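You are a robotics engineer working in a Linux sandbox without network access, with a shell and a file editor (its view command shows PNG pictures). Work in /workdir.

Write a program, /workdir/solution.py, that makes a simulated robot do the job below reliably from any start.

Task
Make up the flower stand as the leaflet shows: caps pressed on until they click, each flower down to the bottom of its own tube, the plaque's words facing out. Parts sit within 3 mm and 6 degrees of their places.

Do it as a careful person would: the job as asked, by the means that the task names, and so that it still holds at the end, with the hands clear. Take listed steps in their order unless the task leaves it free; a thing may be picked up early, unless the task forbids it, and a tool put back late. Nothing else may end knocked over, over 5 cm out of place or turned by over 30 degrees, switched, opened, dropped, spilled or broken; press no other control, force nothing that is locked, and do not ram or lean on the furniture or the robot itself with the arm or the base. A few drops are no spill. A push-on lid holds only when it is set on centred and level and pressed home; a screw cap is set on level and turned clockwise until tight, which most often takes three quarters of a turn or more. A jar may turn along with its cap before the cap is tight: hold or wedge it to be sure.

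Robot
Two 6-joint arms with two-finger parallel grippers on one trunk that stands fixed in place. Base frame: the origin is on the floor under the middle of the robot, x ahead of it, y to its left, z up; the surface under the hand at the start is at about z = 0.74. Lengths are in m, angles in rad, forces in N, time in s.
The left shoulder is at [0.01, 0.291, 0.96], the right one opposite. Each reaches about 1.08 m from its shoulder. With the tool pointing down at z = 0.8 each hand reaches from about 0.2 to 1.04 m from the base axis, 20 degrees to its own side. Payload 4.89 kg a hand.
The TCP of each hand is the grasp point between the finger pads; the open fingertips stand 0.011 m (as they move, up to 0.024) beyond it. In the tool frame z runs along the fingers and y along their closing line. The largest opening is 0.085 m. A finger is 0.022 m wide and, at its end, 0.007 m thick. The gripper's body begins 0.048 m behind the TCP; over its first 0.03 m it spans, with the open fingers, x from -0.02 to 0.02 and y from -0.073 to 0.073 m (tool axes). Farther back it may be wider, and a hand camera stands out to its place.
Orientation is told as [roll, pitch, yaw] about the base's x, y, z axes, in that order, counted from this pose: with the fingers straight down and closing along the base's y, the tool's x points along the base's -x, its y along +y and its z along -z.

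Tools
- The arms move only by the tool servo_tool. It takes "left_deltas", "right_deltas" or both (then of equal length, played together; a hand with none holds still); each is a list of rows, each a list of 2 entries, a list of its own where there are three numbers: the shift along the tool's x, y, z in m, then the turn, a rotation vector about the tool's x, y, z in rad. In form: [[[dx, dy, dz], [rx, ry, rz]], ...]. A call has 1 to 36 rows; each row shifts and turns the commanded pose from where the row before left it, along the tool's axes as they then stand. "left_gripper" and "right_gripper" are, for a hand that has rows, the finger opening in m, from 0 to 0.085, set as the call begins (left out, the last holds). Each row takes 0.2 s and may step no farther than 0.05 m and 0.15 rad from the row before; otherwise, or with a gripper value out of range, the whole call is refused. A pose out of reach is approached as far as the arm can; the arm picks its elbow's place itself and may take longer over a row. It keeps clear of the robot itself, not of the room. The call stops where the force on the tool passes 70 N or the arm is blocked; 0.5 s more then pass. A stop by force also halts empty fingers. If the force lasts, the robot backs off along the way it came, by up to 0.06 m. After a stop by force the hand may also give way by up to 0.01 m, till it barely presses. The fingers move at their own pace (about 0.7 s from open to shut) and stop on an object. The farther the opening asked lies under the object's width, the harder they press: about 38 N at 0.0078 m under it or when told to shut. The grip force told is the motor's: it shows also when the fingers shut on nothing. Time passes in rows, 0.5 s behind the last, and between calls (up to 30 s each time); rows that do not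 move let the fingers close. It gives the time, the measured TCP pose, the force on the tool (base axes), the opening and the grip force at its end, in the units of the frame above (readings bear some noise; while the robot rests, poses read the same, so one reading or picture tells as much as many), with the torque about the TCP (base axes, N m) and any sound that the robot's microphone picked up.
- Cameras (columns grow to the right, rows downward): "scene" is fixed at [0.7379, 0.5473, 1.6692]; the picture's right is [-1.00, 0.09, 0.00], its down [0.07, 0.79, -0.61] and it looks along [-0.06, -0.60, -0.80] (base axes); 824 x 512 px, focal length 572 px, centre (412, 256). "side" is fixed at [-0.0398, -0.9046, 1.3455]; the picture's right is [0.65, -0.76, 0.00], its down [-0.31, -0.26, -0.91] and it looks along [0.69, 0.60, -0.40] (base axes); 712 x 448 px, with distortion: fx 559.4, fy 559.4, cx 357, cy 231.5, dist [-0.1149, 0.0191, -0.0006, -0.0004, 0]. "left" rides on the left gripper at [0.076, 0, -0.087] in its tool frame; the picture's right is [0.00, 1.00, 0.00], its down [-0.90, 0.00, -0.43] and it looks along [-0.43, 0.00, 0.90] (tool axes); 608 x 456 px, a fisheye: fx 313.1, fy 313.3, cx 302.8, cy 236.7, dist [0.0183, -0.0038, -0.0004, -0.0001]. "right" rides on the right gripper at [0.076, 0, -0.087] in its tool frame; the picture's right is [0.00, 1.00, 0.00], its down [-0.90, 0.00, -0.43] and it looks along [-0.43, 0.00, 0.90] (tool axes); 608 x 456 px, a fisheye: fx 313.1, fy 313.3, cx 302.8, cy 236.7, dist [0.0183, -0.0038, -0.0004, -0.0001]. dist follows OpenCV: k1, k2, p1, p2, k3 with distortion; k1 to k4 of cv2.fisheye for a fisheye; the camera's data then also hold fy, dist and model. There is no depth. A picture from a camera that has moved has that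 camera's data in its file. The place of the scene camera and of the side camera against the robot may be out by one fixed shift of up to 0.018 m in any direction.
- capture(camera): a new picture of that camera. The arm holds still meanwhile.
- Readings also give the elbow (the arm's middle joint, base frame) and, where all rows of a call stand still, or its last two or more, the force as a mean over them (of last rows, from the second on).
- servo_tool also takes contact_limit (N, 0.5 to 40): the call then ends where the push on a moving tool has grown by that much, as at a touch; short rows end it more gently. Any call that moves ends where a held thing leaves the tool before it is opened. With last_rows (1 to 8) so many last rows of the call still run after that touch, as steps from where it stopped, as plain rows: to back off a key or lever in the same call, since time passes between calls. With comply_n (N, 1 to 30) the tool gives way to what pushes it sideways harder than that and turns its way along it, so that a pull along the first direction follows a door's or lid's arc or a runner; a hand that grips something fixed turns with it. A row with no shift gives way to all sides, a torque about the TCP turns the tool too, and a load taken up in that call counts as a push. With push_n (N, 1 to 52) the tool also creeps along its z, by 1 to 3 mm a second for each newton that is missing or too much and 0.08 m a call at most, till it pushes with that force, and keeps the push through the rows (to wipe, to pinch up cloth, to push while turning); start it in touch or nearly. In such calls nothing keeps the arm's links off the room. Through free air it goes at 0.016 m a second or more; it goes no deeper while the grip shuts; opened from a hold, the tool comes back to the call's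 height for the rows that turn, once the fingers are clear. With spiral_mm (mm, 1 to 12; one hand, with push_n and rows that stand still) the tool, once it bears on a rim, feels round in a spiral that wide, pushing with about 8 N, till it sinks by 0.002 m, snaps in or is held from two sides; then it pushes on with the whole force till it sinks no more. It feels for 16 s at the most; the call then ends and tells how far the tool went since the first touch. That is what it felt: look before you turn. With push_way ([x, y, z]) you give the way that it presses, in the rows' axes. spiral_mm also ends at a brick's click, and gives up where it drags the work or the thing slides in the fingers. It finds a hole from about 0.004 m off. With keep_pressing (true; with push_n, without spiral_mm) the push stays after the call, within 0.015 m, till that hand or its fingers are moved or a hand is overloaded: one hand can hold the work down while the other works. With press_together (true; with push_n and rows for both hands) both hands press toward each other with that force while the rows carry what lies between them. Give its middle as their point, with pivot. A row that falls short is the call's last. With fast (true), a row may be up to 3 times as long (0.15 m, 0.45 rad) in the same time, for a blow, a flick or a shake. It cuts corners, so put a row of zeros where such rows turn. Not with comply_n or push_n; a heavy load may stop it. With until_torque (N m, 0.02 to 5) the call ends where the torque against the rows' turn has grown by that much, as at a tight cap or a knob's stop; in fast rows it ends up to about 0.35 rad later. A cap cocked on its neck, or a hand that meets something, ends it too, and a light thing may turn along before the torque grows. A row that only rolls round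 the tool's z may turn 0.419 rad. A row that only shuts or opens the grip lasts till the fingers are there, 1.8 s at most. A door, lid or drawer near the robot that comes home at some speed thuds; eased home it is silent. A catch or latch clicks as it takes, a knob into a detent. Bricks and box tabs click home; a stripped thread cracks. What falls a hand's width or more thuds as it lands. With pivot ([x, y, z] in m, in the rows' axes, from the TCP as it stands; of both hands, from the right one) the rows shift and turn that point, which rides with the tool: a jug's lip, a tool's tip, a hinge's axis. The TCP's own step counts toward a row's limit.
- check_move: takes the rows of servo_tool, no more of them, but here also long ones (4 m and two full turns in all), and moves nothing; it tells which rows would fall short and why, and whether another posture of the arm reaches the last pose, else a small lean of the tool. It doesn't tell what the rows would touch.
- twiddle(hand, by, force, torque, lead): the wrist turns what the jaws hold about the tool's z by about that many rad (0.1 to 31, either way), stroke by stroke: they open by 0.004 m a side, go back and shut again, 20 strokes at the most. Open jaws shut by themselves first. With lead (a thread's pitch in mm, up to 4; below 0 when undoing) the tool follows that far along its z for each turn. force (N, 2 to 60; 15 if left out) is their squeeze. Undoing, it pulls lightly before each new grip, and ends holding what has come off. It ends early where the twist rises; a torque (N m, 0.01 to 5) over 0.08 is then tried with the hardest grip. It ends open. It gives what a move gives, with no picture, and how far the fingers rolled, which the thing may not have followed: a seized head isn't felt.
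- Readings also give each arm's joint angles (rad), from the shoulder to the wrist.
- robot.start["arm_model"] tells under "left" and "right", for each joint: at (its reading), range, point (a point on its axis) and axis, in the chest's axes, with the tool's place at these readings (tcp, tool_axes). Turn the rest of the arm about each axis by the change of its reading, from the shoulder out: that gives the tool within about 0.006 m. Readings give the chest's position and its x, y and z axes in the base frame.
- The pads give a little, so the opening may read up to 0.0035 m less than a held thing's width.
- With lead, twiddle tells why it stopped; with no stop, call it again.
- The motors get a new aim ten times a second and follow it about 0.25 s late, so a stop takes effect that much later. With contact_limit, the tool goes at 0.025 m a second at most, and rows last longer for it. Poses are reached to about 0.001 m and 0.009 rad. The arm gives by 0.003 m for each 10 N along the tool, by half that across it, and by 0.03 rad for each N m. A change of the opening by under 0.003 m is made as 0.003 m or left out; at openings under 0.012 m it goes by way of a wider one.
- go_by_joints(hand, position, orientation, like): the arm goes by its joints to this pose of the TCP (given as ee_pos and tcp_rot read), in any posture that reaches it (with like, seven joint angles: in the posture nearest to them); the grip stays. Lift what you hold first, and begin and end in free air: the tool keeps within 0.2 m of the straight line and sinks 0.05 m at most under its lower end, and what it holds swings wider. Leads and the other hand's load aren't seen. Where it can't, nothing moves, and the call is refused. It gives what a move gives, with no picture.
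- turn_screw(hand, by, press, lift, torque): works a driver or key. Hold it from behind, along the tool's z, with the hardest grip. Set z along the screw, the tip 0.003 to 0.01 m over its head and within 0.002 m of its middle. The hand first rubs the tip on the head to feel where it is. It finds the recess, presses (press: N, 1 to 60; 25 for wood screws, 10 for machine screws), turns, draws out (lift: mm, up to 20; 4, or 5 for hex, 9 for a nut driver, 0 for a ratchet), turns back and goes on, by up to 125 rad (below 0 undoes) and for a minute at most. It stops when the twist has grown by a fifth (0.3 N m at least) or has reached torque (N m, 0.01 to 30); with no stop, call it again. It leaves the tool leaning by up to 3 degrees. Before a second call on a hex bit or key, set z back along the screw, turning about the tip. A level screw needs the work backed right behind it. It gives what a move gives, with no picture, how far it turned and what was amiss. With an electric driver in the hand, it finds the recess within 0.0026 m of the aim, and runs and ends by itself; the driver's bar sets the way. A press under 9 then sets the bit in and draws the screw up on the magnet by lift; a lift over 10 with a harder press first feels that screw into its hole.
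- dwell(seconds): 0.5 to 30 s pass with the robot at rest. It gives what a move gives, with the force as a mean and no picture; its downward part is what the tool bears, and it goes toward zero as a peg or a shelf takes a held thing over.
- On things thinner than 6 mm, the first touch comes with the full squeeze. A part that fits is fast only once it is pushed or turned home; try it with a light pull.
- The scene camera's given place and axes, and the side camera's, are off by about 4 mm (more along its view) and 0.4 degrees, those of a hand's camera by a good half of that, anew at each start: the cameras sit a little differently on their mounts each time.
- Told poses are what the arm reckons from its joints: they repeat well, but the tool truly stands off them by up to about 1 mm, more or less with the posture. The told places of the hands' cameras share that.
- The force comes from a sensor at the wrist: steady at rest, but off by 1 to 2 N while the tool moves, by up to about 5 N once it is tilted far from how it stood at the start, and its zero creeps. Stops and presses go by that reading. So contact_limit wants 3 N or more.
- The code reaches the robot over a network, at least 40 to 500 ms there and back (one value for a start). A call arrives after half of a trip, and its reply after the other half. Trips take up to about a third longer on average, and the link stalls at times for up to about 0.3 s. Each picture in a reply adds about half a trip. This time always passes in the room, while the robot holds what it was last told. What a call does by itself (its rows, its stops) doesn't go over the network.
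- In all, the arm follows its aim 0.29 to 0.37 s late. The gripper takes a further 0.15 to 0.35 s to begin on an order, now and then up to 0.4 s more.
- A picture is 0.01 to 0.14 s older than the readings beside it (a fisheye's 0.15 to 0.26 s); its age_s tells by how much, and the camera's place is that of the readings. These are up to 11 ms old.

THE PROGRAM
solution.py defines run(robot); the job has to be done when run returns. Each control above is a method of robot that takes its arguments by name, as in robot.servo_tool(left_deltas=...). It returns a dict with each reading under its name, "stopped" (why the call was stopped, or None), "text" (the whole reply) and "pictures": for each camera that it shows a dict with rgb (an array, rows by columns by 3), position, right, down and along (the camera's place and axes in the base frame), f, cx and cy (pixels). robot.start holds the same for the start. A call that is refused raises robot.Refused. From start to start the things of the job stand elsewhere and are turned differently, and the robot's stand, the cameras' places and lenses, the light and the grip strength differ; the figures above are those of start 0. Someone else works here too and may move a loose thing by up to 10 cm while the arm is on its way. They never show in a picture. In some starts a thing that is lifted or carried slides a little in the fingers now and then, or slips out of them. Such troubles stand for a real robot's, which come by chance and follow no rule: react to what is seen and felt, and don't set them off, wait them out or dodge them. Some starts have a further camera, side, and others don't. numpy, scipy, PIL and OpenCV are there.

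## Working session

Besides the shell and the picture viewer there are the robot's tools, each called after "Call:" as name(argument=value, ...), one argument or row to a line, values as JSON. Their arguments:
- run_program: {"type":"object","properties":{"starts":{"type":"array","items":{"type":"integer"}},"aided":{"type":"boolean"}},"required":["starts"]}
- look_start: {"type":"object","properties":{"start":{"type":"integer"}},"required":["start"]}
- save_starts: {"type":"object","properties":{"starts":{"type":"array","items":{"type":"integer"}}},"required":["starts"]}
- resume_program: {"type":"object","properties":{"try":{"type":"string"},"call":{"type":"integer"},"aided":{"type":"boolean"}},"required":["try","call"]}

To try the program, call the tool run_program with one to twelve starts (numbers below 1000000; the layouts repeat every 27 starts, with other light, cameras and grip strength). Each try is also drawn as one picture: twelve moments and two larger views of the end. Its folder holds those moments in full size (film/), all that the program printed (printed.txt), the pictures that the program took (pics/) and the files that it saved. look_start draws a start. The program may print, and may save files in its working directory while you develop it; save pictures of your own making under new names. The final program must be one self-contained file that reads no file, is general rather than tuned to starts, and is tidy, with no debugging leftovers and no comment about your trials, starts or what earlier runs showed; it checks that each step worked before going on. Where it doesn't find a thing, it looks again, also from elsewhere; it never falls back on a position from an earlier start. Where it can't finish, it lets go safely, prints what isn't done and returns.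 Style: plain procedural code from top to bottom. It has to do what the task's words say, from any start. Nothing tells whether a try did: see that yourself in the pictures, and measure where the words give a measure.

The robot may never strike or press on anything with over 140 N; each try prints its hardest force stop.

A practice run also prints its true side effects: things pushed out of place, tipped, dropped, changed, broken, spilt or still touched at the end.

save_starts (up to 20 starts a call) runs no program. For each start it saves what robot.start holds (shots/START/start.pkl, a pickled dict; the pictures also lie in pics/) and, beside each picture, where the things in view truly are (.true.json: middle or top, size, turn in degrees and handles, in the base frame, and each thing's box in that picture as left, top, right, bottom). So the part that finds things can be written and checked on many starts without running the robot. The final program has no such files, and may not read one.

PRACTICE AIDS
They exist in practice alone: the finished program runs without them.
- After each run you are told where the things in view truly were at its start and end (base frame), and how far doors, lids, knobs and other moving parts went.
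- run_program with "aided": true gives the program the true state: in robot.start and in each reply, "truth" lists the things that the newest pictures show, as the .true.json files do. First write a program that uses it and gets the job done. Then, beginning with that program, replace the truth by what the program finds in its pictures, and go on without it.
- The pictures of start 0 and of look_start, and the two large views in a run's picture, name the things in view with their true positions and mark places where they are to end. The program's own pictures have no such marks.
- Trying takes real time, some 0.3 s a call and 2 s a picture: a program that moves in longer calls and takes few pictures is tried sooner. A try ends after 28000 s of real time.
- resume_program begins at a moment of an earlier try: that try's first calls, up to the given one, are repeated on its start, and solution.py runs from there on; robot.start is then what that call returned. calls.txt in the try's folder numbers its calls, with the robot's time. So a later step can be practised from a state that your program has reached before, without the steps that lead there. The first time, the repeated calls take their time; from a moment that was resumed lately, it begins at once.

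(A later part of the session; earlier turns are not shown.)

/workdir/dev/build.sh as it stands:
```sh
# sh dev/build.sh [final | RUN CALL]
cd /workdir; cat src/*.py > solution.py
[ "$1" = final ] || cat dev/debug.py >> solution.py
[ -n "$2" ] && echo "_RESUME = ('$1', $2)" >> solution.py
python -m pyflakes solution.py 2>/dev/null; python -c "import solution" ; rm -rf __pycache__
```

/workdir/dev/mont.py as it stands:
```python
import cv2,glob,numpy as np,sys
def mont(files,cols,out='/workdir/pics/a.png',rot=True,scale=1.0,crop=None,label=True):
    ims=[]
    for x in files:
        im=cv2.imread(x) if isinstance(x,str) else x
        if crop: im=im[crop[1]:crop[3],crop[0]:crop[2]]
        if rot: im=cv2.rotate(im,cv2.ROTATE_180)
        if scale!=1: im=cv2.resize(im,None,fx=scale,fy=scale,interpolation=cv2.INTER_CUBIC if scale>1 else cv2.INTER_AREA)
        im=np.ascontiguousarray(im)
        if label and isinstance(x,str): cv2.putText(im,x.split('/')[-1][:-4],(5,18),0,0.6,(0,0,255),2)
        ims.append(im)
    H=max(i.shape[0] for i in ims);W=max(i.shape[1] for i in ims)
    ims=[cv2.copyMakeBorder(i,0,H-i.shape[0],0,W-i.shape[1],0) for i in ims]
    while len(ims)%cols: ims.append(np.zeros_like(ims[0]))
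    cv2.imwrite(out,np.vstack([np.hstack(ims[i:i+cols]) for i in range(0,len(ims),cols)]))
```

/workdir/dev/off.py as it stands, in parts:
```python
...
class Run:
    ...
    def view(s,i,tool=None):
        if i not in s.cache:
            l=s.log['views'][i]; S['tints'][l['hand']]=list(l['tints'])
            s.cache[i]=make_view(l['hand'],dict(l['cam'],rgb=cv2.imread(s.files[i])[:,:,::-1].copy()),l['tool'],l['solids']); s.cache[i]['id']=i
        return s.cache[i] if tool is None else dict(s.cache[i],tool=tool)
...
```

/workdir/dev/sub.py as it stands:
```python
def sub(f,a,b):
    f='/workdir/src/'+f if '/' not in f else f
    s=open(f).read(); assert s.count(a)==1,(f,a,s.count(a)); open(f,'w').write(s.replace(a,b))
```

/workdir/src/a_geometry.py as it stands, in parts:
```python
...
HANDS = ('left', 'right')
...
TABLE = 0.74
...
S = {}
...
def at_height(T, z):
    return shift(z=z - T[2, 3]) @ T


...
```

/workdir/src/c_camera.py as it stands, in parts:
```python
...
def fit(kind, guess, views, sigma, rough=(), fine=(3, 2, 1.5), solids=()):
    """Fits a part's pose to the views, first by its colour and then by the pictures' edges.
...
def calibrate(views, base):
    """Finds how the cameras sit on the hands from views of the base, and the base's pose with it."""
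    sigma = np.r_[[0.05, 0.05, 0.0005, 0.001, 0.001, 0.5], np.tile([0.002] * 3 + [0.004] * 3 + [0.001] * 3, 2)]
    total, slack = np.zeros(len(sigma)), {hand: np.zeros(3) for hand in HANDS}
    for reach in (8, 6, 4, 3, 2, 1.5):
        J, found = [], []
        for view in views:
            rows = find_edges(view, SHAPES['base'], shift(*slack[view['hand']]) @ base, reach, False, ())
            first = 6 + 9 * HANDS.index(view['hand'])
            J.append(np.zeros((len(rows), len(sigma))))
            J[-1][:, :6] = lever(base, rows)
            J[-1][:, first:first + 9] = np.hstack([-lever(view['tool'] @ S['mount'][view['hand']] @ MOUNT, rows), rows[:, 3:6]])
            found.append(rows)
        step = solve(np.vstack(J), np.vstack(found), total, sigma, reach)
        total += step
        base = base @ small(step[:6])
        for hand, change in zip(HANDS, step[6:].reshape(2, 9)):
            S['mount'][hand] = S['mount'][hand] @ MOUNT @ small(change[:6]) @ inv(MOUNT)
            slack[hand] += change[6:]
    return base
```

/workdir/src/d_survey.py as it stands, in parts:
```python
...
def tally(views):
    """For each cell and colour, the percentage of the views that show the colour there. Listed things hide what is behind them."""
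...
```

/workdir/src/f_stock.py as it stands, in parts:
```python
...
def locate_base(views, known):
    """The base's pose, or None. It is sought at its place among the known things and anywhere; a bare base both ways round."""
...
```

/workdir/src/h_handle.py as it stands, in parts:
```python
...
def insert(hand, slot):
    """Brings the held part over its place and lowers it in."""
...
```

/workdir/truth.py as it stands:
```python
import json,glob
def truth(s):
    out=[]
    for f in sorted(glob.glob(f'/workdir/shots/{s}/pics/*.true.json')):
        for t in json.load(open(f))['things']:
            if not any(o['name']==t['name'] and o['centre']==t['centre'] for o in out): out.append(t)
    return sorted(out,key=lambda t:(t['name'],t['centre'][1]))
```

```bash
cd /workdir; cat > /tmp/b.py <<'EOF'
exec(open('/workdir/dev/off.py').read())
import builtins
for run in ('042_start49','042_start43','041_start39','041_start35','042_start48'):
    R=Run(run); V=[R.view(i) for i,v in enumerate(R.log['views']) if v['line']<=1][:18]
    later=[f for f in R.log['fits'] if f['kind']=='base' and len(f['views'])==1 and f['support']>0.8][:24:2]
    for nominal in (0,1):
        S['mount']={h:np.eye(4) for h in HANDS}; S['things']=[]; tally(V[:12]); print=lambda *a:None
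        B=locate_base(V[:12],[]); N=lambda B: at_height(B,0.764) if nominal else B
        calibrate(V[:12],N(B)); B=locate_base(V[:12],[dict(kind='base',T=B,slot=None)]); calibrate(V,N(B)); B=locate_base(V,[dict(kind='base',T=B,slot=None)])
        print=builtins.print
        out=[fit('base',B,[R.view(*f['views'][0])],f['sigma'],(),f['fine'],f['solids']) for f in later]
        d=np.array([(T-B)[:3,3]*1e3 for T,s in out])
        print(run,nominal,B[:3,3]*1e3,'later mean',d.mean(0),'sd',d.std(0),'sup',np.mean([s for T,s in out]).round(3),[S['mount'][h][:3,3]*1e3 for h in HANDS])
EOF
python /tmp/b.py
```

```text
042_start49 0 [733.06  50.5  766.07] later mean [-0.29  0.22  0.09] sd [0.61 0.45 0.66] sup 0.969 [array([-4.03,  0.48,  1.17]), array([-4.1 , -2.18,  2.17])]
042_start49 1 [733.04  50.5  764.53] later mean [0.02 0.09 0.21] sd [0.32 0.28 0.52] sup 0.969 [array([-4.04,  0.48,  2.72]), array([-4.11, -2.2 ,  3.79])]
042_start43 0 [507.73  91.76 765.59] later mean [-0.13  0.33  0.56] sd [0.45 0.3  0.39] sup 0.932 [array([ 1.12, -1.55, -2.33]), array([-2.83,  1.76,  5.22])]
042_start43 1 [507.72  91.76 764.34] later mean [-0.14  0.09  0.65] sd [0.42 0.18 0.47] sup 0.932 [array([ 1.12, -1.56, -1.04]), array([-2.84,  1.76,  6.45])]
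041_start39 0 [704.09 -86.54 762.27] later mean [ 1.27 -0.43  0.44] sd [0.74 0.85 0.3 ] sup 0.978 [array([-1.48,  1.09,  2.77]), array([-0.53,  0.19, -2.12])]
041_start39 1 [704.09 -86.53 763.34] later mean [ 0.92 -0.25  0.26] sd [0.44 0.53 0.18] sup 0.978 [array([-1.49,  1.09,  1.66]), array([-0.54,  0.18, -3.1 ])]
041_start35 0 [695.56 -20.13 764.59] later mean [ 0.4  -0.02 -0.69] sd [0.1  0.12 0.3 ] sup 0.981 [array([-1.27,  0.4 ,  1.11]), array([-3.24, -2.12,  1.65])]
041_start35 1 [695.55 -20.12 763.2 ] later mean [ 0.69 -0.52 -0.49] sd [0.27 0.31 0.2 ] sup 0.981 [array([-1.27,  0.4 ,  2.56]), array([-3.2 , -2.09,  2.86])]
042_start48 0 [654.85 -87.12 766.08] later mean [-0.17  0.31 -0.47] sd [0.49 0.73 0.57] sup 0.951 [array([-1.57,  1.71, -0.5 ]), array([ 1.47, -1.06,  2.16])]
042_start48 1 [654.84 -87.12 764.21] later mean [ 0.27  0.22 -0.17] sd [0.14 0.13 0.33] sup 0.951 [array([-1.58,  1.72,  1.51]), array([ 1.46, -1.06,  4.  ])]
```

```bash
cd /workdir; cat > /tmp/e.py <<'EOF'
exec(open('/workdir/dev/sub.py').read())
sub('c_camera.py', "sigma = np.r_[[0.05, 0.05, 0.0005, 0.001, 0.001, 0.5],", "base = at_height(base, TABLE + 0.024)\n    sigma = np.r_[[0.05, 0.05, 0.0002, 0.001, 0.001, 0.5],")
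EOF
python /tmp/e.py; sed -i 's/for nominal in (0,1)/for nominal in (1,)/' /tmp/b.py; python /tmp/b.py; grep -n "calibrate(" src/*.py
```

```text
042_start49 1 [733.04  50.5  764.45] later mean [0.03 0.08 0.23] sd [0.31 0.28 0.51] sup 0.969 [array([-4.04,  0.48,  2.78]), array([-4.11, -2.2 ,  3.86])]
042_start43 1 [507.72  91.76 764.26] later mean [-0.14  0.07  0.66] sd [0.42 0.19 0.48] sup 0.932 [array([ 1.12, -1.56, -0.96]), array([-2.84,  1.76,  6.53])]
041_start39 1 [704.09 -86.53 763.47] later mean [ 0.87 -0.23  0.24] sd [0.4  0.49 0.17] sup 0.978 [array([-1.49,  1.09,  1.52]), array([-0.54,  0.18, -3.23])]
041_start35 1 [695.55 -20.12 763.41] later mean [ 0.64 -0.44 -0.51] sd [0.22 0.25 0.21] sup 0.981 [array([-1.27,  0.41,  2.33]), array([-3.2 , -2.1 ,  2.67])]
042_start48 1 [654.84 -87.12 764.14] later mean [ 0.28  0.22 -0.15] sd [0.15 0.14 0.32] sup 0.951 [array([-1.58,  1.72,  1.57]), array([ 1.46, -1.07,  4.06])]
src/c_camera.py:212:def calibrate(views, base):
src/f_stock.py:152:        calibrate(views, base_pose())
src/f_stock.py:155:        calibrate(views, base_pose())
```

```bash
cd /workdir; sh dev/build.sh; cat truth.py dev/truth.py 2>/dev/null | head -30; cat dev/mont.py; ls shots/11 shots/11/pics; ls -d runs/*start11 runs/*start14 runs/*start24 runs/*start41; python - <<'EOF'
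import sys; sys.path.insert(0,'/workdir/dev')
import cv2
from mont import mont
ims=[cv2.imread('/workdir/shots/%d/pics/000_scene.png'%s) for s in (11,14,24)]
ims=[cv2.resize(i[20:300,0:420],None,fx=2,fy=2,interpolation=cv2.INTER_CUBIC) for i in ims]
mont(ims,2)
EOF
```

```text
import json,glob
def truth(s):
    out=[]
    for f in sorted(glob.glob(f'/workdir/shots/{s}/pics/*.true.json')):
        for t in json.load(open(f))['things']:
            if not any(o['name']==t['name'] and o['centre']==t['centre'] for o in out): out.append(t)
    return sorted(out,key=lambda t:(t['name'],t['centre'][1]))
import cv2,glob,numpy as np,sys
def mont(files,cols,out='/workdir/pics/a.png',rot=True,scale=1.0,crop=None,label=True):
    ims=[]
    for x in files:
        im=cv2.imread(x) if isinstance(x,str) else x
        if crop: im=im[crop[1]:crop[3],crop[0]:crop[2]]
        if rot: im=cv2.rotate(im,cv2.ROTATE_180)
        if scale!=1: im=cv2.resize(im,None,fx=scale,fy=scale,interpolation=cv2.INTER_CUBIC if scale>1 else cv2.INTER_AREA)
        im=np.ascontiguousarray(im)
        if label and isinstance(x,str): cv2.putText(im,x.split('/')[-1][:-4],(5,18),0,0.6,(0,0,255),2)
        ims.append(im)
    H=max(i.shape[0] for i in ims);W=max(i.shape[1] for i in ims)
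    ims=[cv2.copyMakeBorder(i,0,H-i.shape[0],0,W-i.shape[1],0) for i in ims]
    while len(ims)%cols: ims.append(np.zeros_like(ims[0]))
    cv2.imwrite(out,np.vstack([np.hstack(ims[i:i+cols]) for i in range(0,len(ims),cols)]))
shots/11:
pics
start.pkl

shots/11/pics:
000_left.json
000_left.png
000_left.true.json
000_right.json
000_right.png
000_right.true.json
000_scene.json
000_scene.png
000_scene.true.json
000_side.json
000_side.png
000_side.true.json
runs/007_start11
runs/010_start14
runs/010_start24
runs/041_start41
```

View /workdir/pics/a.png

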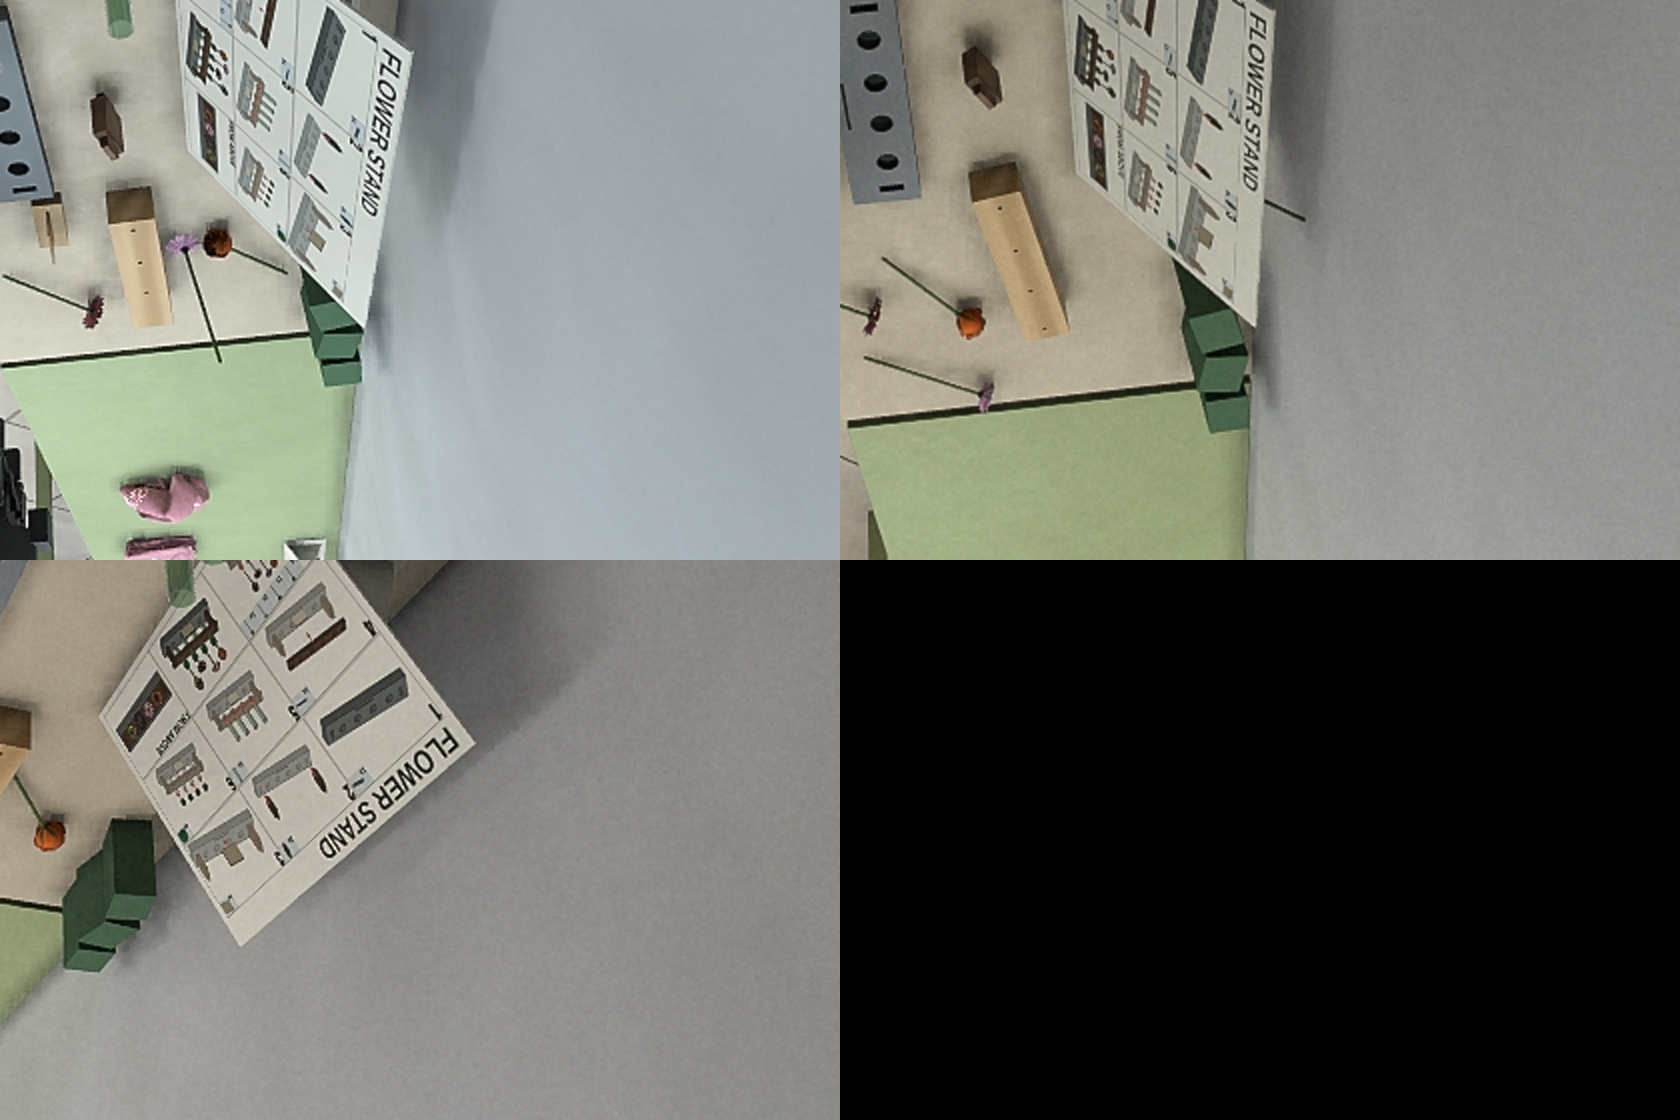

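Call:
run_program(
  starts=[38,51,53,93,75,30,31,32,33,34,36,40],
)

```text
start 38: the program ran to its end; ended at 2239 s after 1180 calls; force stops 0; side effects: none; picture: runs/043_start38/film.png
truly, at the start (base frame, m): slate stand base middle [0.743, 0.016, 0.752], turned -91.0 degrees; stand post middle [0.472, 0.104, 0.78], turned -51.0 degrees; stand post middle [0.869, 0.001, 0.78], turned 17.0 degrees; top rail middle [0.628, 0.017, 0.746], turned -90.0 degrees; water tube middle [0.909, 0.414, 0.805], turned -90.0 degrees; short rose middle [1.025, -0.363, 0.752], turned -146.0 degrees; water tube middle [0.909, 0.354, 0.805], turned -90.0 degrees; short daisy middle [0.946, -0.317, 0.836], turned -69.0 degrees; water tube middle [0.908, 0.294, 0.805], turned -90.0 degrees; short gerbera middle [0.73, -0.4, 0.755], turned -70.0 degrees; water tube middle [0.908, 0.234, 0.805], turned -90.0 degrees; short carnation middle [1.106, -0.082, 0.755], turned 139.0 degrees; gift plaque middle [0.764, -0.216, 0.772], turned -94.0 degrees; tube cap middle [0.69, 0.41, 0.747], turned -23.0 degrees; tube cap middle [0.733, 0.465, 0.747], turned 88.0 degrees; tube cap middle [0.746, 0.545, 0.747], turned -35.0 degrees
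truly, at the end (base frame, m): slate stand base middle [0.743, 0.016, 0.752], turned -91.0 degrees; stand post middle [0.755, 0.152, 0.79], turned -91.0 degrees; stand post middle [0.748, -0.122, 0.79], turned 89.0 degrees; top rail middle [0.752, 0.015, 0.822], turned -91.0 degrees; water tube middle [0.754, 0.108, 0.805], turned -155.0 degrees; short rose middle [0.755, 0.108, 0.845], turned 91.0 degrees; water tube middle [0.752, 0.046, 0.806], turned -153.0 degrees; short daisy middle [0.75, 0.045, 0.851], turned 77.0 degrees; water tube middle [0.75, -0.016, 0.805], turned -158.0 degrees; short gerbera middle [0.749, -0.016, 0.832], turned -34.0 degrees; water tube middle [0.75, -0.078, 0.805], turned -122.0 degrees; short carnation middle [1.106, -0.082, 0.755], turned 139.0 degrees; gift plaque middle [0.714, 0.016, 0.774], turned -91.0 degrees; tube cap middle [0.752, 0.046, 0.861], turned -38.0 degrees; tube cap middle [0.754, 0.108, 0.861], turned 56.0 degrees; tube cap middle [0.75, -0.016, 0.861], turned -80.0 degrees
placed 15 cpu 189 MB 413 | TROUBLE no loose carnation was found | TROUBLE no loose carnation was found | TROUBLE no loose carnation was found | TROUBLE no loose carnation was found | TROUBLE no loose carnation was found | TROUBLE no loose carnation was found | TROUBLE no way to take hold of the carnation | Not done: carnation

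start 51: the program ran to its end; ended at 1219 s after 729 calls; force stops 0; side effects: none; picture: runs/043_start51/film.png
truly, at the start (base frame, m): slate stand base middle [0.713, 0.037, 0.752], turned -88.0 degrees; stand post middle [0.67, 0.476, 0.78], turned 133.0 degrees; stand post middle [0.615, 0.357, 0.78], turned 95.0 degrees; top rail middle [0.55, -0.097, 0.746], turned -109.0 degrees; water tube middle [0.858, 0.414, 0.805], turned -91.0 degrees; short rose middle [0.917, -0.327, 0.752], turned 38.0 degrees; water tube middle [0.857, 0.354, 0.805], turned -91.0 degrees; short daisy middle [0.672, -0.399, 0.754], turned -77.0 degrees; water tube middle [0.856, 0.294, 0.805], turned -91.0 degrees; short gerbera middle [0.713, -0.517, 0.755], turned -6.0 degrees; water tube middle [0.855, 0.234, 0.805], turned -91.0 degrees; short carnation middle [1.044, -0.172, 0.756], turned -131.0 degrees; gift plaque middle [0.684, -0.238, 0.772], turned -103.0 degrees; tube cap middle [0.67, 0.259, 0.747], turned -180.0 degrees; tube cap middle [0.789, 0.44, 0.747], turned -171.0 degrees; tube cap middle [0.603, 0.27, 0.747], turned -58.0 degrees
truly, at the end (base frame, m): slate stand base middle [0.713, 0.037, 0.752], turned -88.0 degrees; stand post middle [0.725, -0.1, 0.79], turned 92.0 degrees; stand post middle [0.717, 0.174, 0.79], turned 92.0 degrees; top rail middle [0.722, 0.038, 0.822], turned -88.0 degrees; water tube middle [0.719, 0.13, 0.805], turned -149.0 degrees; short rose middle [0.72, 0.129, 0.845], turned 93.0 degrees; water tube middle [0.72, 0.069, 0.805], turned -151.0 degrees; short daisy middle [0.719, 0.068, 0.851], turned 102.0 degrees; water tube middle [0.724, -0.055, 0.805], turned -120.0 degrees; short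 gerbera middle [0.722, 0.005, 0.832], turned -8.0 degrees; water tube middle [0.723, 0.007, 0.805], turned -76.0 degrees; short carnation middle [0.725, -0.058, 0.862], turned -174.0 degrees; gift plaque middle [0.684, 0.035, 0.774], turned -88.0 degrees; tube cap middle [0.723, 0.007, 0.861], turned 104.0 degrees; tube cap middle [0.72, 0.069, 0.861], turned 138.0 degrees; tube cap middle [0.719, 0.13, 0.861], turned -58.0 degrees
placed 16 cpu 122 MB 327 |

start 53: the program ran to its end; ended at 1334 s after 791 calls; force stops 0; side effects: none; picture: runs/043_start53/film.png
truly, at the start (base frame, m): slate stand base middle [0.616, 0.051, 0.752], turned -90.0 degrees; stand post middle [0.694, -0.014, 0.757], turned 1.0 degrees; stand post middle [0.346, 0.072, 0.78], turned 161.0 degrees; top rail middle [0.476, -0.043, 0.746], turned 79.0 degrees; water tube middle [0.742, 0.408, 0.805], turned -92.0 degrees; short rose middle [0.799, -0.01, 0.807], turned -68.0 degrees; water tube middle [0.74, 0.348, 0.805], turned -92.0 degrees; short daisy middle [0.532, -0.498, 0.754], turned 85.0 degrees; water tube middle [0.738, 0.288, 0.805], turned -92.0 degrees; short gerbera middle [0.81, -0.322, 0.755], turned 69.0 degrees; water tube middle [0.736, 0.228, 0.805], turned -92.0 degrees; short carnation middle [0.496, -0.339, 0.754], turned 83.0 degrees; gift plaque middle [0.575, -0.206, 0.772], turned -94.0 degrees; tube cap middle [0.609, 0.44, 0.747], turned 30.0 degrees; tube cap middle [0.462, 0.227, 0.747], turned -163.0 degrees; tube cap middle [0.816, 0.275, 0.747], turned 148.0 degrees
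truly, at the end (base frame, m): slate stand base middle [0.616, 0.051, 0.752], turned -90.0 degrees; stand post middle [0.625, -0.086, 0.79], turned 91.0 degrees; stand post middle [0.623, 0.188, 0.79], turned -89.0 degrees; top rail middle [0.624, 0.051, 0.822], turned 90.0 degrees; water tube middle [0.624, 0.144, 0.805], turned -127.0 degrees; short rose middle [0.624, 0.145, 0.845], turned -134.0 degrees; water tube middle [0.623, 0.082, 0.806], turned -151.0 degrees; short daisy middle [0.622, 0.081, 0.851], turned 81.0 degrees; water tube middle [0.624, -0.042, 0.805], turned -121.0 degrees; short gerbera middle [0.623, 0.019, 0.832], turned -20.0 degrees; water tube middle [0.624, 0.02, 0.805], turned -77.0 degrees; short carnation middle [0.624, -0.044, 0.862], turned 168.0 degrees; gift plaque middle [0.586, 0.051, 0.774], turned -90.0 degrees; tube cap middle [0.624, 0.144, 0.861], turned 14.0 degrees; tube cap middle [0.624, 0.082, 0.861], turned -144.0 degrees; tube cap middle [0.624, -0.042, 0.861], turned 151.0 degrees
placed 16 cpu 134 MB 371 | TROUBLE stopped in row 6 (right hand): the held thing left the tool

start 93: the program ran to its end; ended at 1260 s after 713 calls; force stops 0; side effects: none; picture: runs/043_start93/film.png
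truly, at the start (base frame, m): slate stand base middle [0.703, -0.086, 0.752], turned -85.0 degrees; stand post middle [0.826, 0.021, 0.78], turned 112.0 degrees; stand post middle [0.542, 0.33, 0.78], turned 23.0 degrees; top rail middle [0.604, -0.092, 0.746], turned -89.0 degrees; water tube middle [0.855, 0.297, 0.805], turned -93.0 degrees; short rose middle [0.524, -0.44, 0.752], turned -68.0 degrees; water tube middle [0.852, 0.237, 0.805], turned -93.0 degrees; short daisy middle [0.899, -0.598, 0.754], turned 98.0 degrees; water tube middle [0.848, 0.178, 0.805], turned -93.0 degrees; short gerbera middle [0.816, -0.122, 0.755], turned 69.0 degrees; water tube middle [0.845, 0.118, 0.805], turned -93.0 degrees; short carnation middle [0.708, -0.555, 0.754], turned 146.0 degrees; gift plaque middle [0.683, -0.349, 0.772], turned -77.0 degrees; tube cap middle [0.506, -0.136, 0.747], turned 4.0 degrees; tube cap middle [0.478, 0.104, 0.747], turned -139.0 degrees; tube cap middle [0.679, 0.115, 0.747], turned -178.0 degrees
truly, at the end (base frame, m): slate stand base middle [0.704, -0.086, 0.752], turned -85.0 degrees; stand post middle [0.724, -0.222, 0.79], turned 95.0 degrees; stand post middle [0.7, 0.051, 0.79], turned 95.0 degrees; top rail middle [0.712, -0.085, 0.822], turned -85.0 degrees; water tube middle [0.703, 0.008, 0.805], turned -147.0 degrees; short rose middle [0.703, 0.008, 0.845], turned 108.0 degrees; water tube middle [0.713, -0.116, 0.805], turned -119.0 degrees; short daisy middle [0.709, -0.056, 0.851], turned 139.0 degrees; water tube middle [0.709, -0.054, 0.805], turned -68.0 degrees; short gerbera middle [0.712, -0.116, 0.832], turned -45.0 degrees; water tube middle [0.719, -0.178, 0.805], turned -118.0 degrees; short carnation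 middle [0.72, -0.179, 0.862], turned -174.0 degrees; gift plaque middle [0.674, -0.088, 0.774], turned -85.0 degrees; tube cap middle [0.709, -0.054, 0.861], turned 1.0 degrees; tube cap middle [0.714, -0.116, 0.861], turned -176.0 degrees; tube cap middle [0.719, -0.178, 0.861], turned 113.0 degrees
placed 16 cpu 129 MB 318 |

start 75: the program ran to its end; ended at 1485 s after 800 calls; force stops 0; side effects: none; picture: runs/043_start75/film.png
truly, at the start (base frame, m): slate stand base middle [0.655, -0.087, 0.752], turned -91.0 degrees; stand post middle [0.893, 0.335, 0.78], turned 64.0 degrees; stand post middle [0.498, 0.31, 0.78], turned 101.0 degrees; top rail middle [0.468, -0.174, 0.746], turned -116.0 degrees; water tube middle [0.782, 0.321, 0.805], turned -89.0 degrees; short rose middle [0.902, -0.399, 0.752], turned 8.0 degrees; water tube middle [0.783, 0.261, 0.805], turned -89.0 degrees; short daisy middle [0.871, -0.572, 0.754], turned -74.0 degrees; water tube middle [0.783, 0.201, 0.805], turned -89.0 degrees; short gerbera middle [0.596, -0.556, 0.755], turned 56.0 degrees; water tube middle [0.784, 0.141, 0.805], turned -89.0 degrees; short carnation middle [0.526, -0.349, 0.754], turned 177.0 degrees; gift plaque middle [0.68, -0.343, 0.772], turned -63.0 degrees; tube cap middle [0.76, -0.02, 0.747], turned 160.0 degrees; tube cap middle [0.654, 0.347, 0.747], turned 87.0 degrees; tube cap middle [0.388, 0.035, 0.747], turned 12.0 degrees
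truly, at the end (base frame, m): slate stand base middle [0.655, -0.087, 0.752], turned -91.0 degrees; stand post middle [0.662, -0.224, 0.79], turned -91.0 degrees; stand post middle [0.665, 0.05, 0.79], turned 89.0 degrees; top rail middle [0.664, -0.087, 0.822], turned -91.0 degrees; water tube middle [0.662, -0.18, 0.805], turned -124.0 degrees; short rose middle [0.665, 0.006, 0.845], turned 59.0 degrees; water tube middle [0.663, -0.118, 0.805], turned -89.0 degrees; short daisy middle [0.663, -0.056, 0.851], turned 98.0 degrees; water tube middle [0.664, -0.056, 0.805], turned -74.0 degrees; short gerbera middle [0.663, -0.116, 0.832], turned -37.0 degrees; water tube middle [0.664, 0.006, 0.806], turned -75.0 degrees; short carnation middle [0.662, -0.182, 0.862], turned 167.0 degrees; gift plaque middle [0.626, -0.086, 0.774], turned -91.0 degrees; tube cap middle [0.662, -0.18, 0.861], turned -4.0 degrees; tube cap middle [0.664, 0.006, 0.861], turned 55.0 degrees; tube cap middle [0.664, -0.056, 0.861], turned 8.0 degrees
placed 16 cpu 135 MB 368 | TROUBLE stopped in row 3 (right hand): the held thing left the tool

start 30: the program ran to its end; ended at 1190 s after 737 calls; force stops 0; side effects: none; picture: runs/043_start30/film.png
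truly, at the start (base frame, m): slate stand base middle [0.61, -0.057, 0.752], turned -91.0 degrees; stand post middle [0.9, 0.21, 0.78], turned 128.0 degrees; stand post middle [0.461, 0.308, 0.78], turned -32.0 degrees; top rail middle [0.428, -0.222, 0.746], turned 72.0 degrees; water tube middle [0.746, 0.319, 0.805], turned -96.0 degrees; short rose middle [0.578, -0.464, 0.752], turned -100.0 degrees; water tube middle [0.74, 0.259, 0.805], turned -96.0 degrees; short daisy middle [0.858, -0.438, 0.754], turned 2.0 degrees; water tube middle [0.734, 0.199, 0.805], turned -96.0 degrees; short gerbera middle [0.806, -0.381, 0.755], turned 77.0 degrees; water tube middle [0.728, 0.14, 0.805], turned -96.0 degrees; short carnation middle [0.757, -0.163, 0.755], turned 143.0 degrees; gift plaque middle [0.549, -0.336, 0.772], turned -100.0 degrees; tube cap middle [0.773, -0.048, 0.747], turned 85.0 degrees; tube cap middle [0.695, -0.083, 0.747], turned 59.0 degrees; tube cap middle [0.489, -0.011, 0.747], turned -1.0 degrees
truly, at the end (base frame, m): slate stand base middle [0.61, -0.057, 0.752], turned -91.0 degrees; stand post middle [0.616, -0.194, 0.79], turned 89.0 degrees; stand post middle [0.62, 0.08, 0.79], turned -91.0 degrees; top rail middle [0.618, -0.057, 0.822], turned 89.0 degrees; water tube middle [0.619, 0.037, 0.805], turned -144.0 degrees; short rose middle [0.619, 0.037, 0.845], turned -132.0 degrees; water tube middle [0.617, -0.15, 0.805], turned -126.0 degrees; short daisy middle [0.616, -0.028, 0.851], turned 100.0 degrees; water tube middle [0.617, -0.088, 0.805], turned -160.0 degrees; short gerbera middle [0.616, -0.089, 0.832], turned -42.0 degrees; water tube middle [0.618, -0.026, 0.805], turned -81.0 degrees; short carnation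 middle [0.616, -0.151, 0.862], turned 123.0 degrees; gift plaque middle [0.58, -0.056, 0.774], turned -91.0 degrees; tube cap middle [0.619, 0.037, 0.861], turned 46.0 degrees; tube cap middle [0.617, -0.15, 0.861], turned -79.0 degrees; tube cap middle [0.618, -0.026, 0.861], turned -36.0 degrees
placed 16 cpu 132 MB 316 |

start 31: the program ran to its end; ended at 1369 s after 833 calls; force stops 0; side effects: none; picture: runs/043_start31/film.png
truly, at the start (base frame, m): slate stand base middle [0.759, 0.016, 0.752], turned -89.0 degrees; stand post middle [0.908, 0.166, 0.78], turned 176.0 degrees; stand post middle [0.545, 0.169, 0.78], turned -86.0 degrees; top rail middle [0.651, -0.088, 0.746], turned 98.0 degrees; water tube middle [0.903, 0.445, 0.805], turned -90.0 degrees; short rose middle [0.883, -0.099, 0.752], turned 43.0 degrees; water tube middle [0.903, 0.385, 0.805], turned -90.0 degrees; short daisy middle [0.91, -0.461, 0.754], turned 144.0 degrees; water tube middle [0.902, 0.325, 0.805], turned -90.0 degrees; short gerbera middle [0.743, -0.448, 0.755], turned 148.0 degrees; water tube middle [0.902, 0.265, 0.805], turned -90.0 degrees; short carnation middle [1.02, -0.338, 0.754], turned -162.0 degrees; gift plaque middle [0.747, -0.258, 0.772], turned -76.0 degrees; tube cap middle [0.6, 0.114, 0.747], turned 16.0 degrees; tube cap middle [0.644, 0.174, 0.747], turned -90.0 degrees; tube cap middle [0.975, 0.3, 0.747], turned 23.0 degrees
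truly, at the end (base frame, m): slate stand base middle [0.759, 0.016, 0.752], turned -89.0 degrees; stand post middle [0.769, -0.121, 0.79], turned 90.0 degrees; stand post middle [0.767, 0.153, 0.79], turned -89.0 degrees; top rail middle [0.768, 0.016, 0.822], turned 90.0 degrees; water tube middle [0.767, 0.047, 0.805], turned -120.0 degrees; short rose middle [0.767, 0.11, 0.845], turned 112.0 degrees; water tube middle [0.766, 0.11, 0.805], turned -151.0 degrees; short daisy middle [0.767, 0.046, 0.851], turned 96.0 degrees; water tube middle [0.769, -0.015, 0.805], turned -165.0 degrees; short gerbera middle [0.769, -0.016, 0.832], turned 91.0 degrees; water tube middle [0.769, -0.077, 0.805], turned -117.0 degrees; short carnation middle [0.77, -0.079, 0.862], turned 170.0 degrees; gift plaque middle [0.729, 0.016, 0.774], turned -89.0 degrees; tube cap middle [0.766, 0.11, 0.861], turned 36.0 degrees; tube cap middle [0.769, -0.015, 0.861], turned -102.0 degrees; tube cap middle [0.769, -0.077, 0.861], turned 28.0 degrees
placed 16 cpu 150 MB 376 | TROUBLE no way to take hold of the cap

start 32: the program ran to its end; ended at 68 s after 28 calls; force stops 0; side effects: none; picture: runs/043_start32/film.png
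truly, at the start (base frame, m): slate stand base middle [0.774, -0.077, 0.752], turned -92.0 degrees; stand post middle [0.863, -0.002, 0.78], turned -143.0 degrees; stand post middle [0.717, 0.309, 0.78], turned 74.0 degrees; top rail middle [0.652, -0.007, 0.746], turned 89.0 degrees; water tube middle [0.882, 0.283, 0.805], turned -86.0 degrees; short rose middle [0.595, -0.237, 0.752], turned 102.0 degrees; water tube middle [0.886, 0.223, 0.805], turned -86.0 degrees; short daisy middle [0.936, -0.497, 0.754], turned 6.0 degrees; water tube middle [0.89, 0.163, 0.805], turned -86.0 degrees; short gerbera middle [0.848, -0.077, 0.754], turned 7.0 degrees; water tube middle [0.894, 0.103, 0.805], turned -86.0 degrees; short carnation middle [0.988, -0.108, 0.799], turned 173.0 degrees; gift plaque middle [0.728, -0.376, 0.772], turned -81.0 degrees; tube cap middle [0.72, 0.124, 0.747], turned -137.0 degrees; tube cap middle [0.573, 0.144, 0.747], turned 174.0 degrees; tube cap middle [0.792, 0.308, 0.747], turned 138.0 degrees
truly, at the end (base frame, m): slate stand base middle [0.774, -0.077, 0.752], turned -92.0 degrees; stand post middle [0.863, -0.002, 0.78], turned -143.0 degrees; stand post middle [0.717, 0.309, 0.78], turned 74.0 degrees; top rail middle [0.652, -0.007, 0.746], turned 89.0 degrees; water tube middle [0.882, 0.283, 0.805], turned -86.0 degrees; short rose middle [0.595, -0.237, 0.752], turned 102.0 degrees; water tube middle [0.886, 0.223, 0.805], turned -86.0 degrees; short daisy middle [0.936, -0.497, 0.754], turned 6.0 degrees; water tube middle [0.89, 0.163, 0.805], turned -86.0 degrees; short gerbera middle [0.848, -0.077, 0.754], turned 7.0 degrees; water tube middle [0.894, 0.103, 0.805], turned -86.0 degrees; short carnation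 middle [0.988, -0.108, 0.799], turned 173.0 degrees; gift plaque middle [0.728, -0.376, 0.772], turned -81.0 degrees; tube cap middle [0.72, 0.124, 0.747], turned -137.0 degrees; tube cap middle [0.573, 0.144, 0.747], turned 174.0 degrees; tube cap middle [0.792, 0.308, 0.747], turned 138.0 degrees
placed 0 cpu 39 MB 294 | TROUBLE no clear way back for the right hand | TROUBLE no clear way back for the right hand | TROUBLE no clear way back for the right hand | TROUBLE no clear way back for the right hand | TROUBLE no clear way back for the right hand | TROUBLE no clear way back for the right hand | TROUBLE no clear way back for the right hand | Not done: parking, as no clear way back for the right hand | Not done: post, post, plaque, rail, tube, tube, tube, tube, cap, cap, cap, cap, gerbera, rose, daisy, carnation

start 33: the program ran to its end; ended at 1653 s after 1001 calls; force stops 0; side effects: none; picture: runs/043_start33/film.png
truly, at the start (base frame, m): slate stand base middle [0.666, -0.146, 0.752], turned -91.0 degrees; stand post middle [0.816, -0.026, 0.78], turned 127.0 degrees; stand post middle [0.758, 0.393, 0.78], turned 67.0 degrees; top rail middle [0.553, -0.115, 0.746], turned -89.0 degrees; water tube middle [0.769, 0.297, 0.805], turned -86.0 degrees; short rose middle [0.413, -0.32, 0.752], turned 131.0 degrees; water tube middle [0.772, 0.237, 0.805], turned -86.0 degrees; short daisy middle [0.797, -0.639, 0.754], turned -84.0 degrees; water tube middle [0.776, 0.177, 0.805], turned -86.0 degrees; short gerbera middle [0.635, -0.576, 0.755], turned 84.0 degrees; water tube middle [0.78, 0.117, 0.805], turned -86.0 degrees; short carnation middle [0.883, -0.537, 0.755], turned 14.0 degrees; gift plaque middle [0.691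, -0.388, 0.772], turned -71.0 degrees; tube cap middle [0.572, 0.205, 0.747], turned -111.0 degrees; tube cap middle [0.755, -0.136, 0.747], turned 172.0 degrees; tube cap middle [0.632, 0.257, 0.747], turned -16.0 degrees
truly, at the end (base frame, m): slate stand base middle [0.666, -0.146, 0.752], turned -91.0 degrees; stand post middle [0.677, -0.009, 0.79], turned 89.0 degrees; stand post middle [0.673, -0.283, 0.79], turned 89.0 degrees; top rail middle [0.675, -0.146, 0.822], turned -91.0 degrees; water tube middle [0.674, -0.239, 0.805], turned -177.0 degrees; short rose middle [0.677, -0.053, 0.845], turned 93.0 degrees; water tube middle [0.674, -0.177, 0.805], turned -90.0 degrees; short daisy middle [0.674, -0.117, 0.851], turned 104.0 degrees; water tube middle [0.675, -0.115, 0.805], turned -89.0 degrees; short gerbera middle [0.675, -0.178, 0.832], turned -100.0 degrees; water tube middle [0.676, -0.053, 0.806], turned -90.0 degrees; short carnation middle [0.672, -0.24, 0.862], turned 119.0 degrees; gift plaque middle [0.637, -0.145, 0.774], turned -91.0 degrees; tube cap middle [0.676, -0.053, 0.861], turned 162.0 degrees; tube cap middle [0.674, -0.177, 0.861], turned -1.0 degrees; tube cap middle [0.675, -0.115, 0.861], turned -23.0 degrees
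placed 16 cpu 166 MB 372 | TROUBLE the cap is not where it was seen | TROUBLE the gerbera does not go in | TROUBLE the gerbera does not go in

start 34: the program ran to its end; ended at 1259 s after 767 calls; force stops 0; side effects: none; picture: runs/043_start34/film.png
truly, at the start (base frame, m): slate stand base middle [0.61, 0.094, 0.752], turned -83.0 degrees; stand post middle [0.494, 0.479, 0.78], turned -100.0 degrees; stand post middle [0.557, 0.404, 0.78], turned -168.0 degrees; top rail middle [0.477, -0.022, 0.746], turned -84.0 degrees; water tube middle [0.752, 0.497, 0.805], turned -99.0 degrees; short rose middle [0.462, -0.219, 0.752], turned 43.0 degrees; water tube middle [0.742, 0.438, 0.805], turned -99.0 degrees; short daisy middle [0.748, -0.464, 0.754], turned -99.0 degrees; water tube middle [0.733, 0.379, 0.805], turned -99.0 degrees; short gerbera middle [0.867, -0.22, 0.755], turned -121.0 degrees; water tube middle [0.723, 0.32, 0.805], turned -99.0 degrees; short carnation middle [0.726, 0.06, 0.755], turned 0.0 degrees; gift plaque middle [0.598, -0.172, 0.772], turned -95.0 degrees; tube cap middle [0.479, 0.324, 0.747], turned 37.0 degrees; tube cap middle [0.478, 0.408, 0.747], turned -71.0 degrees; tube cap middle [0.852, 0.483, 0.747], turned -156.0 degrees
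truly, at the end (base frame, m): slate stand base middle [0.61, 0.094, 0.752], turned -83.0 degrees; stand post middle [0.602, 0.231, 0.79], turned -83.0 degrees; stand post middle [0.635, -0.041, 0.79], turned 97.0 degrees; top rail middle [0.618, 0.095, 0.822], turned -83.0 degrees; water tube middle [0.607, 0.187, 0.805], turned -138.0 degrees; short rose middle [0.608, 0.186, 0.845], turned 117.0 degrees; water tube middle [0.614, 0.125, 0.805], turned -152.0 degrees; short daisy middle [0.613, 0.124, 0.851], turned 111.0 degrees; water tube middle [0.622, 0.064, 0.805], turned -152.0 degrees; short gerbera middle [0.622, 0.063, 0.832], turned 12.0 degrees; water tube middle [0.629, 0.003, 0.805], turned -122.0 degrees; short carnation middle [0.629, 0.0, 0.862], turned 161.0 degrees; gift plaque middle [0.58, 0.091, 0.774], turned -83.0 degrees; tube cap middle [0.622, 0.064, 0.861], turned 14.0 degrees; tube cap middle [0.629, 0.003, 0.861], turned -106.0 degrees; tube cap middle [0.607, 0.187, 0.861], turned 173.0 degrees
placed 16 cpu 123 MB 320 |

start 36: the program ran to its end; ended at 1138 s after 489 calls; force stops 0; side effects: none; picture: runs/043_start36/film.png
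truly, at the start (base frame, m): slate stand base middle [0.654, -0.065, 0.752], turned -93.0 degrees; stand post middle [0.488, 0.208, 0.78], turned -39.0 degrees; stand post middle [0.474, 0.13, 0.78], turned 87.0 degrees; top rail middle [0.771, -0.058, 0.746], turned -87.0 degrees; water tube middle [0.794, 0.374, 0.805], turned -95.0 degrees; short rose middle [0.665, -0.463, 0.752], turned 166.0 degrees; water tube middle [0.789, 0.314, 0.805], turned -95.0 degrees; short daisy middle [0.507, -0.271, 0.754], turned -167.0 degrees; water tube middle [0.783, 0.255, 0.805], turned -95.0 degrees; short gerbera middle [0.7, -0.605, 0.755], turned -32.0 degrees; water tube middle [0.778, 0.195, 0.805], turned -95.0 degrees; short carnation middle [0.716, -0.347, 0.755], turned -5.0 degrees; gift plaque middle [0.633, -0.36, 0.772], turned -90.0 degrees; tube cap middle [0.546, -0.02, 0.747], turned -148.0 degrees; tube cap middle [0.38, -0.065, 0.747], turned -22.0 degrees; tube cap middle [0.908, 0.133, 0.747], turned 99.0 degrees
truly, at the end (base frame, m): slate stand base middle [0.654, -0.065, 0.752], turned -93.0 degrees; stand post middle [0.654, -0.203, 0.79], turned 86.0 degrees; stand post middle [0.67, 0.071, 0.79], turned 87.0 degrees; top rail middle [0.531, 0.341, 0.746], turned 0.0 degrees; water tube middle [0.794, 0.374, 0.805], turned -95.0 degrees; short rose middle [0.665, -0.463, 0.752], turned 166.0 degrees; water tube middle [0.789, 0.314, 0.805], turned -95.0 degrees; short daisy middle [0.507, -0.271, 0.754], turned -167.0 degrees; water tube middle [0.783, 0.255, 0.805], turned -95.0 degrees; short gerbera middle [0.456, 0.146, 0.755], turned -78.0 degrees; water tube middle [0.778, 0.195, 0.805], turned -95.0 degrees; short carnation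 middle [0.716, -0.347, 0.755], turned -5.0 degrees; gift plaque middle [0.586, -0.36, 0.752], turned -95.0 degrees; tube cap middle [0.546, -0.02, 0.747], turned -148.0 degrees; tube cap middle [0.38, -0.065, 0.747], turned -22.0 degrees; tube cap middle [0.908, 0.133, 0.747], turned 99.0 degrees
placed 2 cpu 263 MB 411 | TROUBLE stopped in row 10 (right hand): the held thing left the tool | TROUBLE no way to take hold of the plaque | TROUBLE no way to take hold of the plaque | TROUBLE no way to take hold of the plaque | TROUBLE no way to take hold of the plaque | TROUBLE no way to take hold of the plaque | TROUBLE no way to take hold of the plaque | Not done: plaque, rail, tube, tube, tube, tube, cap, cap, cap, cap, gerbera, rose, daisy, carnation

start 40: the program ran to its end; ended at 1188 s after 745 calls; force stops 0; side effects: none; picture: runs/043_start40/film.png
truly, at the start (base frame, m): slate stand base middle [0.643, 0.053, 0.752], turned 88.0 degrees; stand post middle [0.756, 0.133, 0.78], turned -161.0 degrees; stand post middle [0.477, 0.322, 0.78], turned -9.0 degrees; top rail middle [0.431, 0.029, 0.746], turned 61.0 degrees; water tube middle [0.782, 0.447, 0.805], turned -93.0 degrees; short rose middle [0.464, -0.266, 0.752], turned -48.0 degrees; water tube middle [0.779, 0.387, 0.805], turned -93.0 degrees; short daisy middle [0.805, -0.446, 0.754], turned -95.0 degrees; water tube middle [0.777, 0.327, 0.805], turned -93.0 degrees; short gerbera middle [0.619, -0.427, 0.755], turned 134.0 degrees; water tube middle [0.774, 0.267, 0.805], turned -93.0 degrees; short carnation middle [0.817, -0.028, 0.754], turned 176.0 degrees; gift plaque middle [0.669, -0.248, 0.772], turned -54.0 degrees; tube cap middle [0.664, 0.409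, 0.747], turned -149.0 degrees; tube cap middle [0.926, 0.324, 0.747], turned -99.0 degrees; tube cap middle [0.841, 0.162, 0.747], turned -155.0 degrees
truly, at the end (base frame, m): slate stand base middle [0.643, 0.053, 0.752], turned 88.0 degrees; stand post middle [0.63, -0.083, 0.79], turned -92.0 degrees; stand post middle [0.64, 0.19, 0.79], turned -92.0 degrees; top rail middle [0.635, 0.054, 0.822], turned 88.0 degrees; water tube middle [0.631, -0.04, 0.805], turned -155.0 degrees; short rose middle [0.631, -0.039, 0.845], turned 105.0 degrees; water tube middle [0.636, 0.084, 0.805], turned -154.0 degrees; short daisy middle [0.632, 0.023, 0.851], turned 74.0 degrees; water tube middle [0.638, 0.147, 0.806], turned -110.0 degrees; short gerbera middle [0.636, 0.083, 0.832], turned 128.0 degrees; water tube middle [0.634, 0.024, 0.805], turned -140.0 degrees; short carnation middle [0.636, 0.149, 0.862], turned -1.0 degrees; gift plaque middle [0.672, 0.053, 0.774], turned 88.0 degrees; tube cap middle [0.636, 0.084, 0.861], turned -140.0 degrees; tube cap middle [0.638, 0.147, 0.861], turned -110.0 degrees; tube cap middle [0.634, 0.024, 0.861], turned -176.0 degrees
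placed 16 cpu 124 MB 325 |
```

```bash
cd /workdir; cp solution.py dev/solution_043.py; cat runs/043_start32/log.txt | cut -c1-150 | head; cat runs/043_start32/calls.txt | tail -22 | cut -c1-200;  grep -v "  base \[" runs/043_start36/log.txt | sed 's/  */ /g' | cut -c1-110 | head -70
```

```text
0   base found 0.67
1   base found 0.97
2   missing ['daisy']
3 TROUBLE no clear way back for the right hand
4 TROUBLE no clear way back for the right hand
5 TROUBLE no clear way back for the right hand
6 TROUBLE no clear way back for the right hand
7 TROUBLE no clear way back for the right hand
8 TROUBLE no clear way back for the right hand
9 TROUBLE no clear way back for the right hand
7 9.3 s servo_tool
8 9.6 s capture
9 10.0 s capture
10 13.0 s servo_tool
11 13.2 s capture
12 13.7 s capture
13 16.0 s servo_tool
14 16.2 s capture
15 16.7 s capture
16 18.9 s servo_tool
17 19.1 s capture
18 19.6 s capture
19 38.5 s check_move
20 42.2 s servo_tool
21 44.0 s servo_tool
22 47.3 s servo_tool
23 50.6 s servo_tool
24 53.8 s servo_tool
25 57.2 s servo_tool
26 60.7 s servo_tool
27 64.2 s servo_tool
28 67.6 s servo_tool
0 base found 0.75
1 base found 0.93
2 missing []
3 base found 1.0
4 missing []
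5 FILL 0 post call 40 t 86
6 look post 0.86 [ 0.5 12.9]
7 plan left 0.01 [0.475 0.13 0.807] 0 0.042 [0. 0. 1.]
8 there 84 0.9
9 grip 18.0 39.3
10 put 0 0
12 measure 0.94 [ 0.1 -0.1 -0.5] [-2.1 -2.8 -1. ]
14 measure 0.86 [ 0.1 -0.2 -0. ] [-0.9 0.9 0.2]
15 lower True 1.0 [1.0, 0.2, 0.2] 18.0
17 seated [(0.84), (0.56), (0.56)] [-0.2 -0.2 0.4] 0.3
18 FILL 1 post call 77 t 175
19 look post 0.9 [0.5 3.1]
20 plan left 0.34 [0.49 0.206 0.801] 15 0.072 [0. 0. 1.]
21 there 95 0.92
22 grip 48.0 39.1
23 put 15 0
25 measure 0.86 [-1. 0.3 0.5] [ -0.6 -11.3 -2. ]
27 measure 0.87 [ 0.8 0.3 -0.1] [-0. -3.2 1.2]
28 lower True 1.0 [0.3, 1.4, 0.7] 48.0
30 seated [(0.79), (0.42), (0.49)] [-0.3 -0.3 0.5] 0.3
31 FILL 2 plaque call 116 t 243
32 look plaque 0.85 [0.5 7.2]
33 plan right 0.1 [ 0.633 -0.36 0.8 ] 0 0.027 [0. 0. 1.]
34 there 60 0.89
35 grip 2.8 34.0
36 TROUBLE stopped in row 10 (right hand): the held thing left the tool
37 base found 0.94
38 missing []
39 FILL 2 plaque call 162 t 340
40 TROUBLE no way to take hold of the plaque
41 short 3.5 4 [0.3, -0.5, -0.9]
42 base found 0.93
43 missing ['plaque']
44 base found 0.93
45 missing ['carnation']
46 FILL 2 plaque call 239 t 530
47 aside rail
48 look rail 0.96 [0.8 5.6]
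49 plan left 0.02 [ 0.771 -0.058 0.764] 0 0.072 [0. 0. 1.]
50 there 166 0.97
51 grip 48.0 37.9
52 put down [0.531 0.34 0.762] 0
53 TROUBLE no way to take hold of the plaque
54 short 3.6 7 [-0.1, 0.0, -0.2]
55 base found 0.94
56 missing []
57 FILL 2 plaque call 284 t 628
58 aside gerbera
59 short 3.2 6 [-0.1, 0.1, 1.0]
60 look gerbera 0.95 [1.8 6.3]
61 plan right 0.05 [ 0.735 -0.605 0.778] 5 0.029 [0. 0. 1.]
62 there 74 0.94
63 grip 4.3 5.3
64 put down [0.48 0.12 0.78] 5
65 TROUBLE no way to take hold of the plaque
66 base found 0.93
67 missing ['plaque']
68 short 3.7 6 [-2.1, 1.7, 0.4]
69 base found 0.94
70 missing []
71 FILL 2 plaque call 388 t 890
72 TROUBLE no way to take hold of the plaque
73 base found 0.94
74 missing ['plaque']
75 base found 0.92
```

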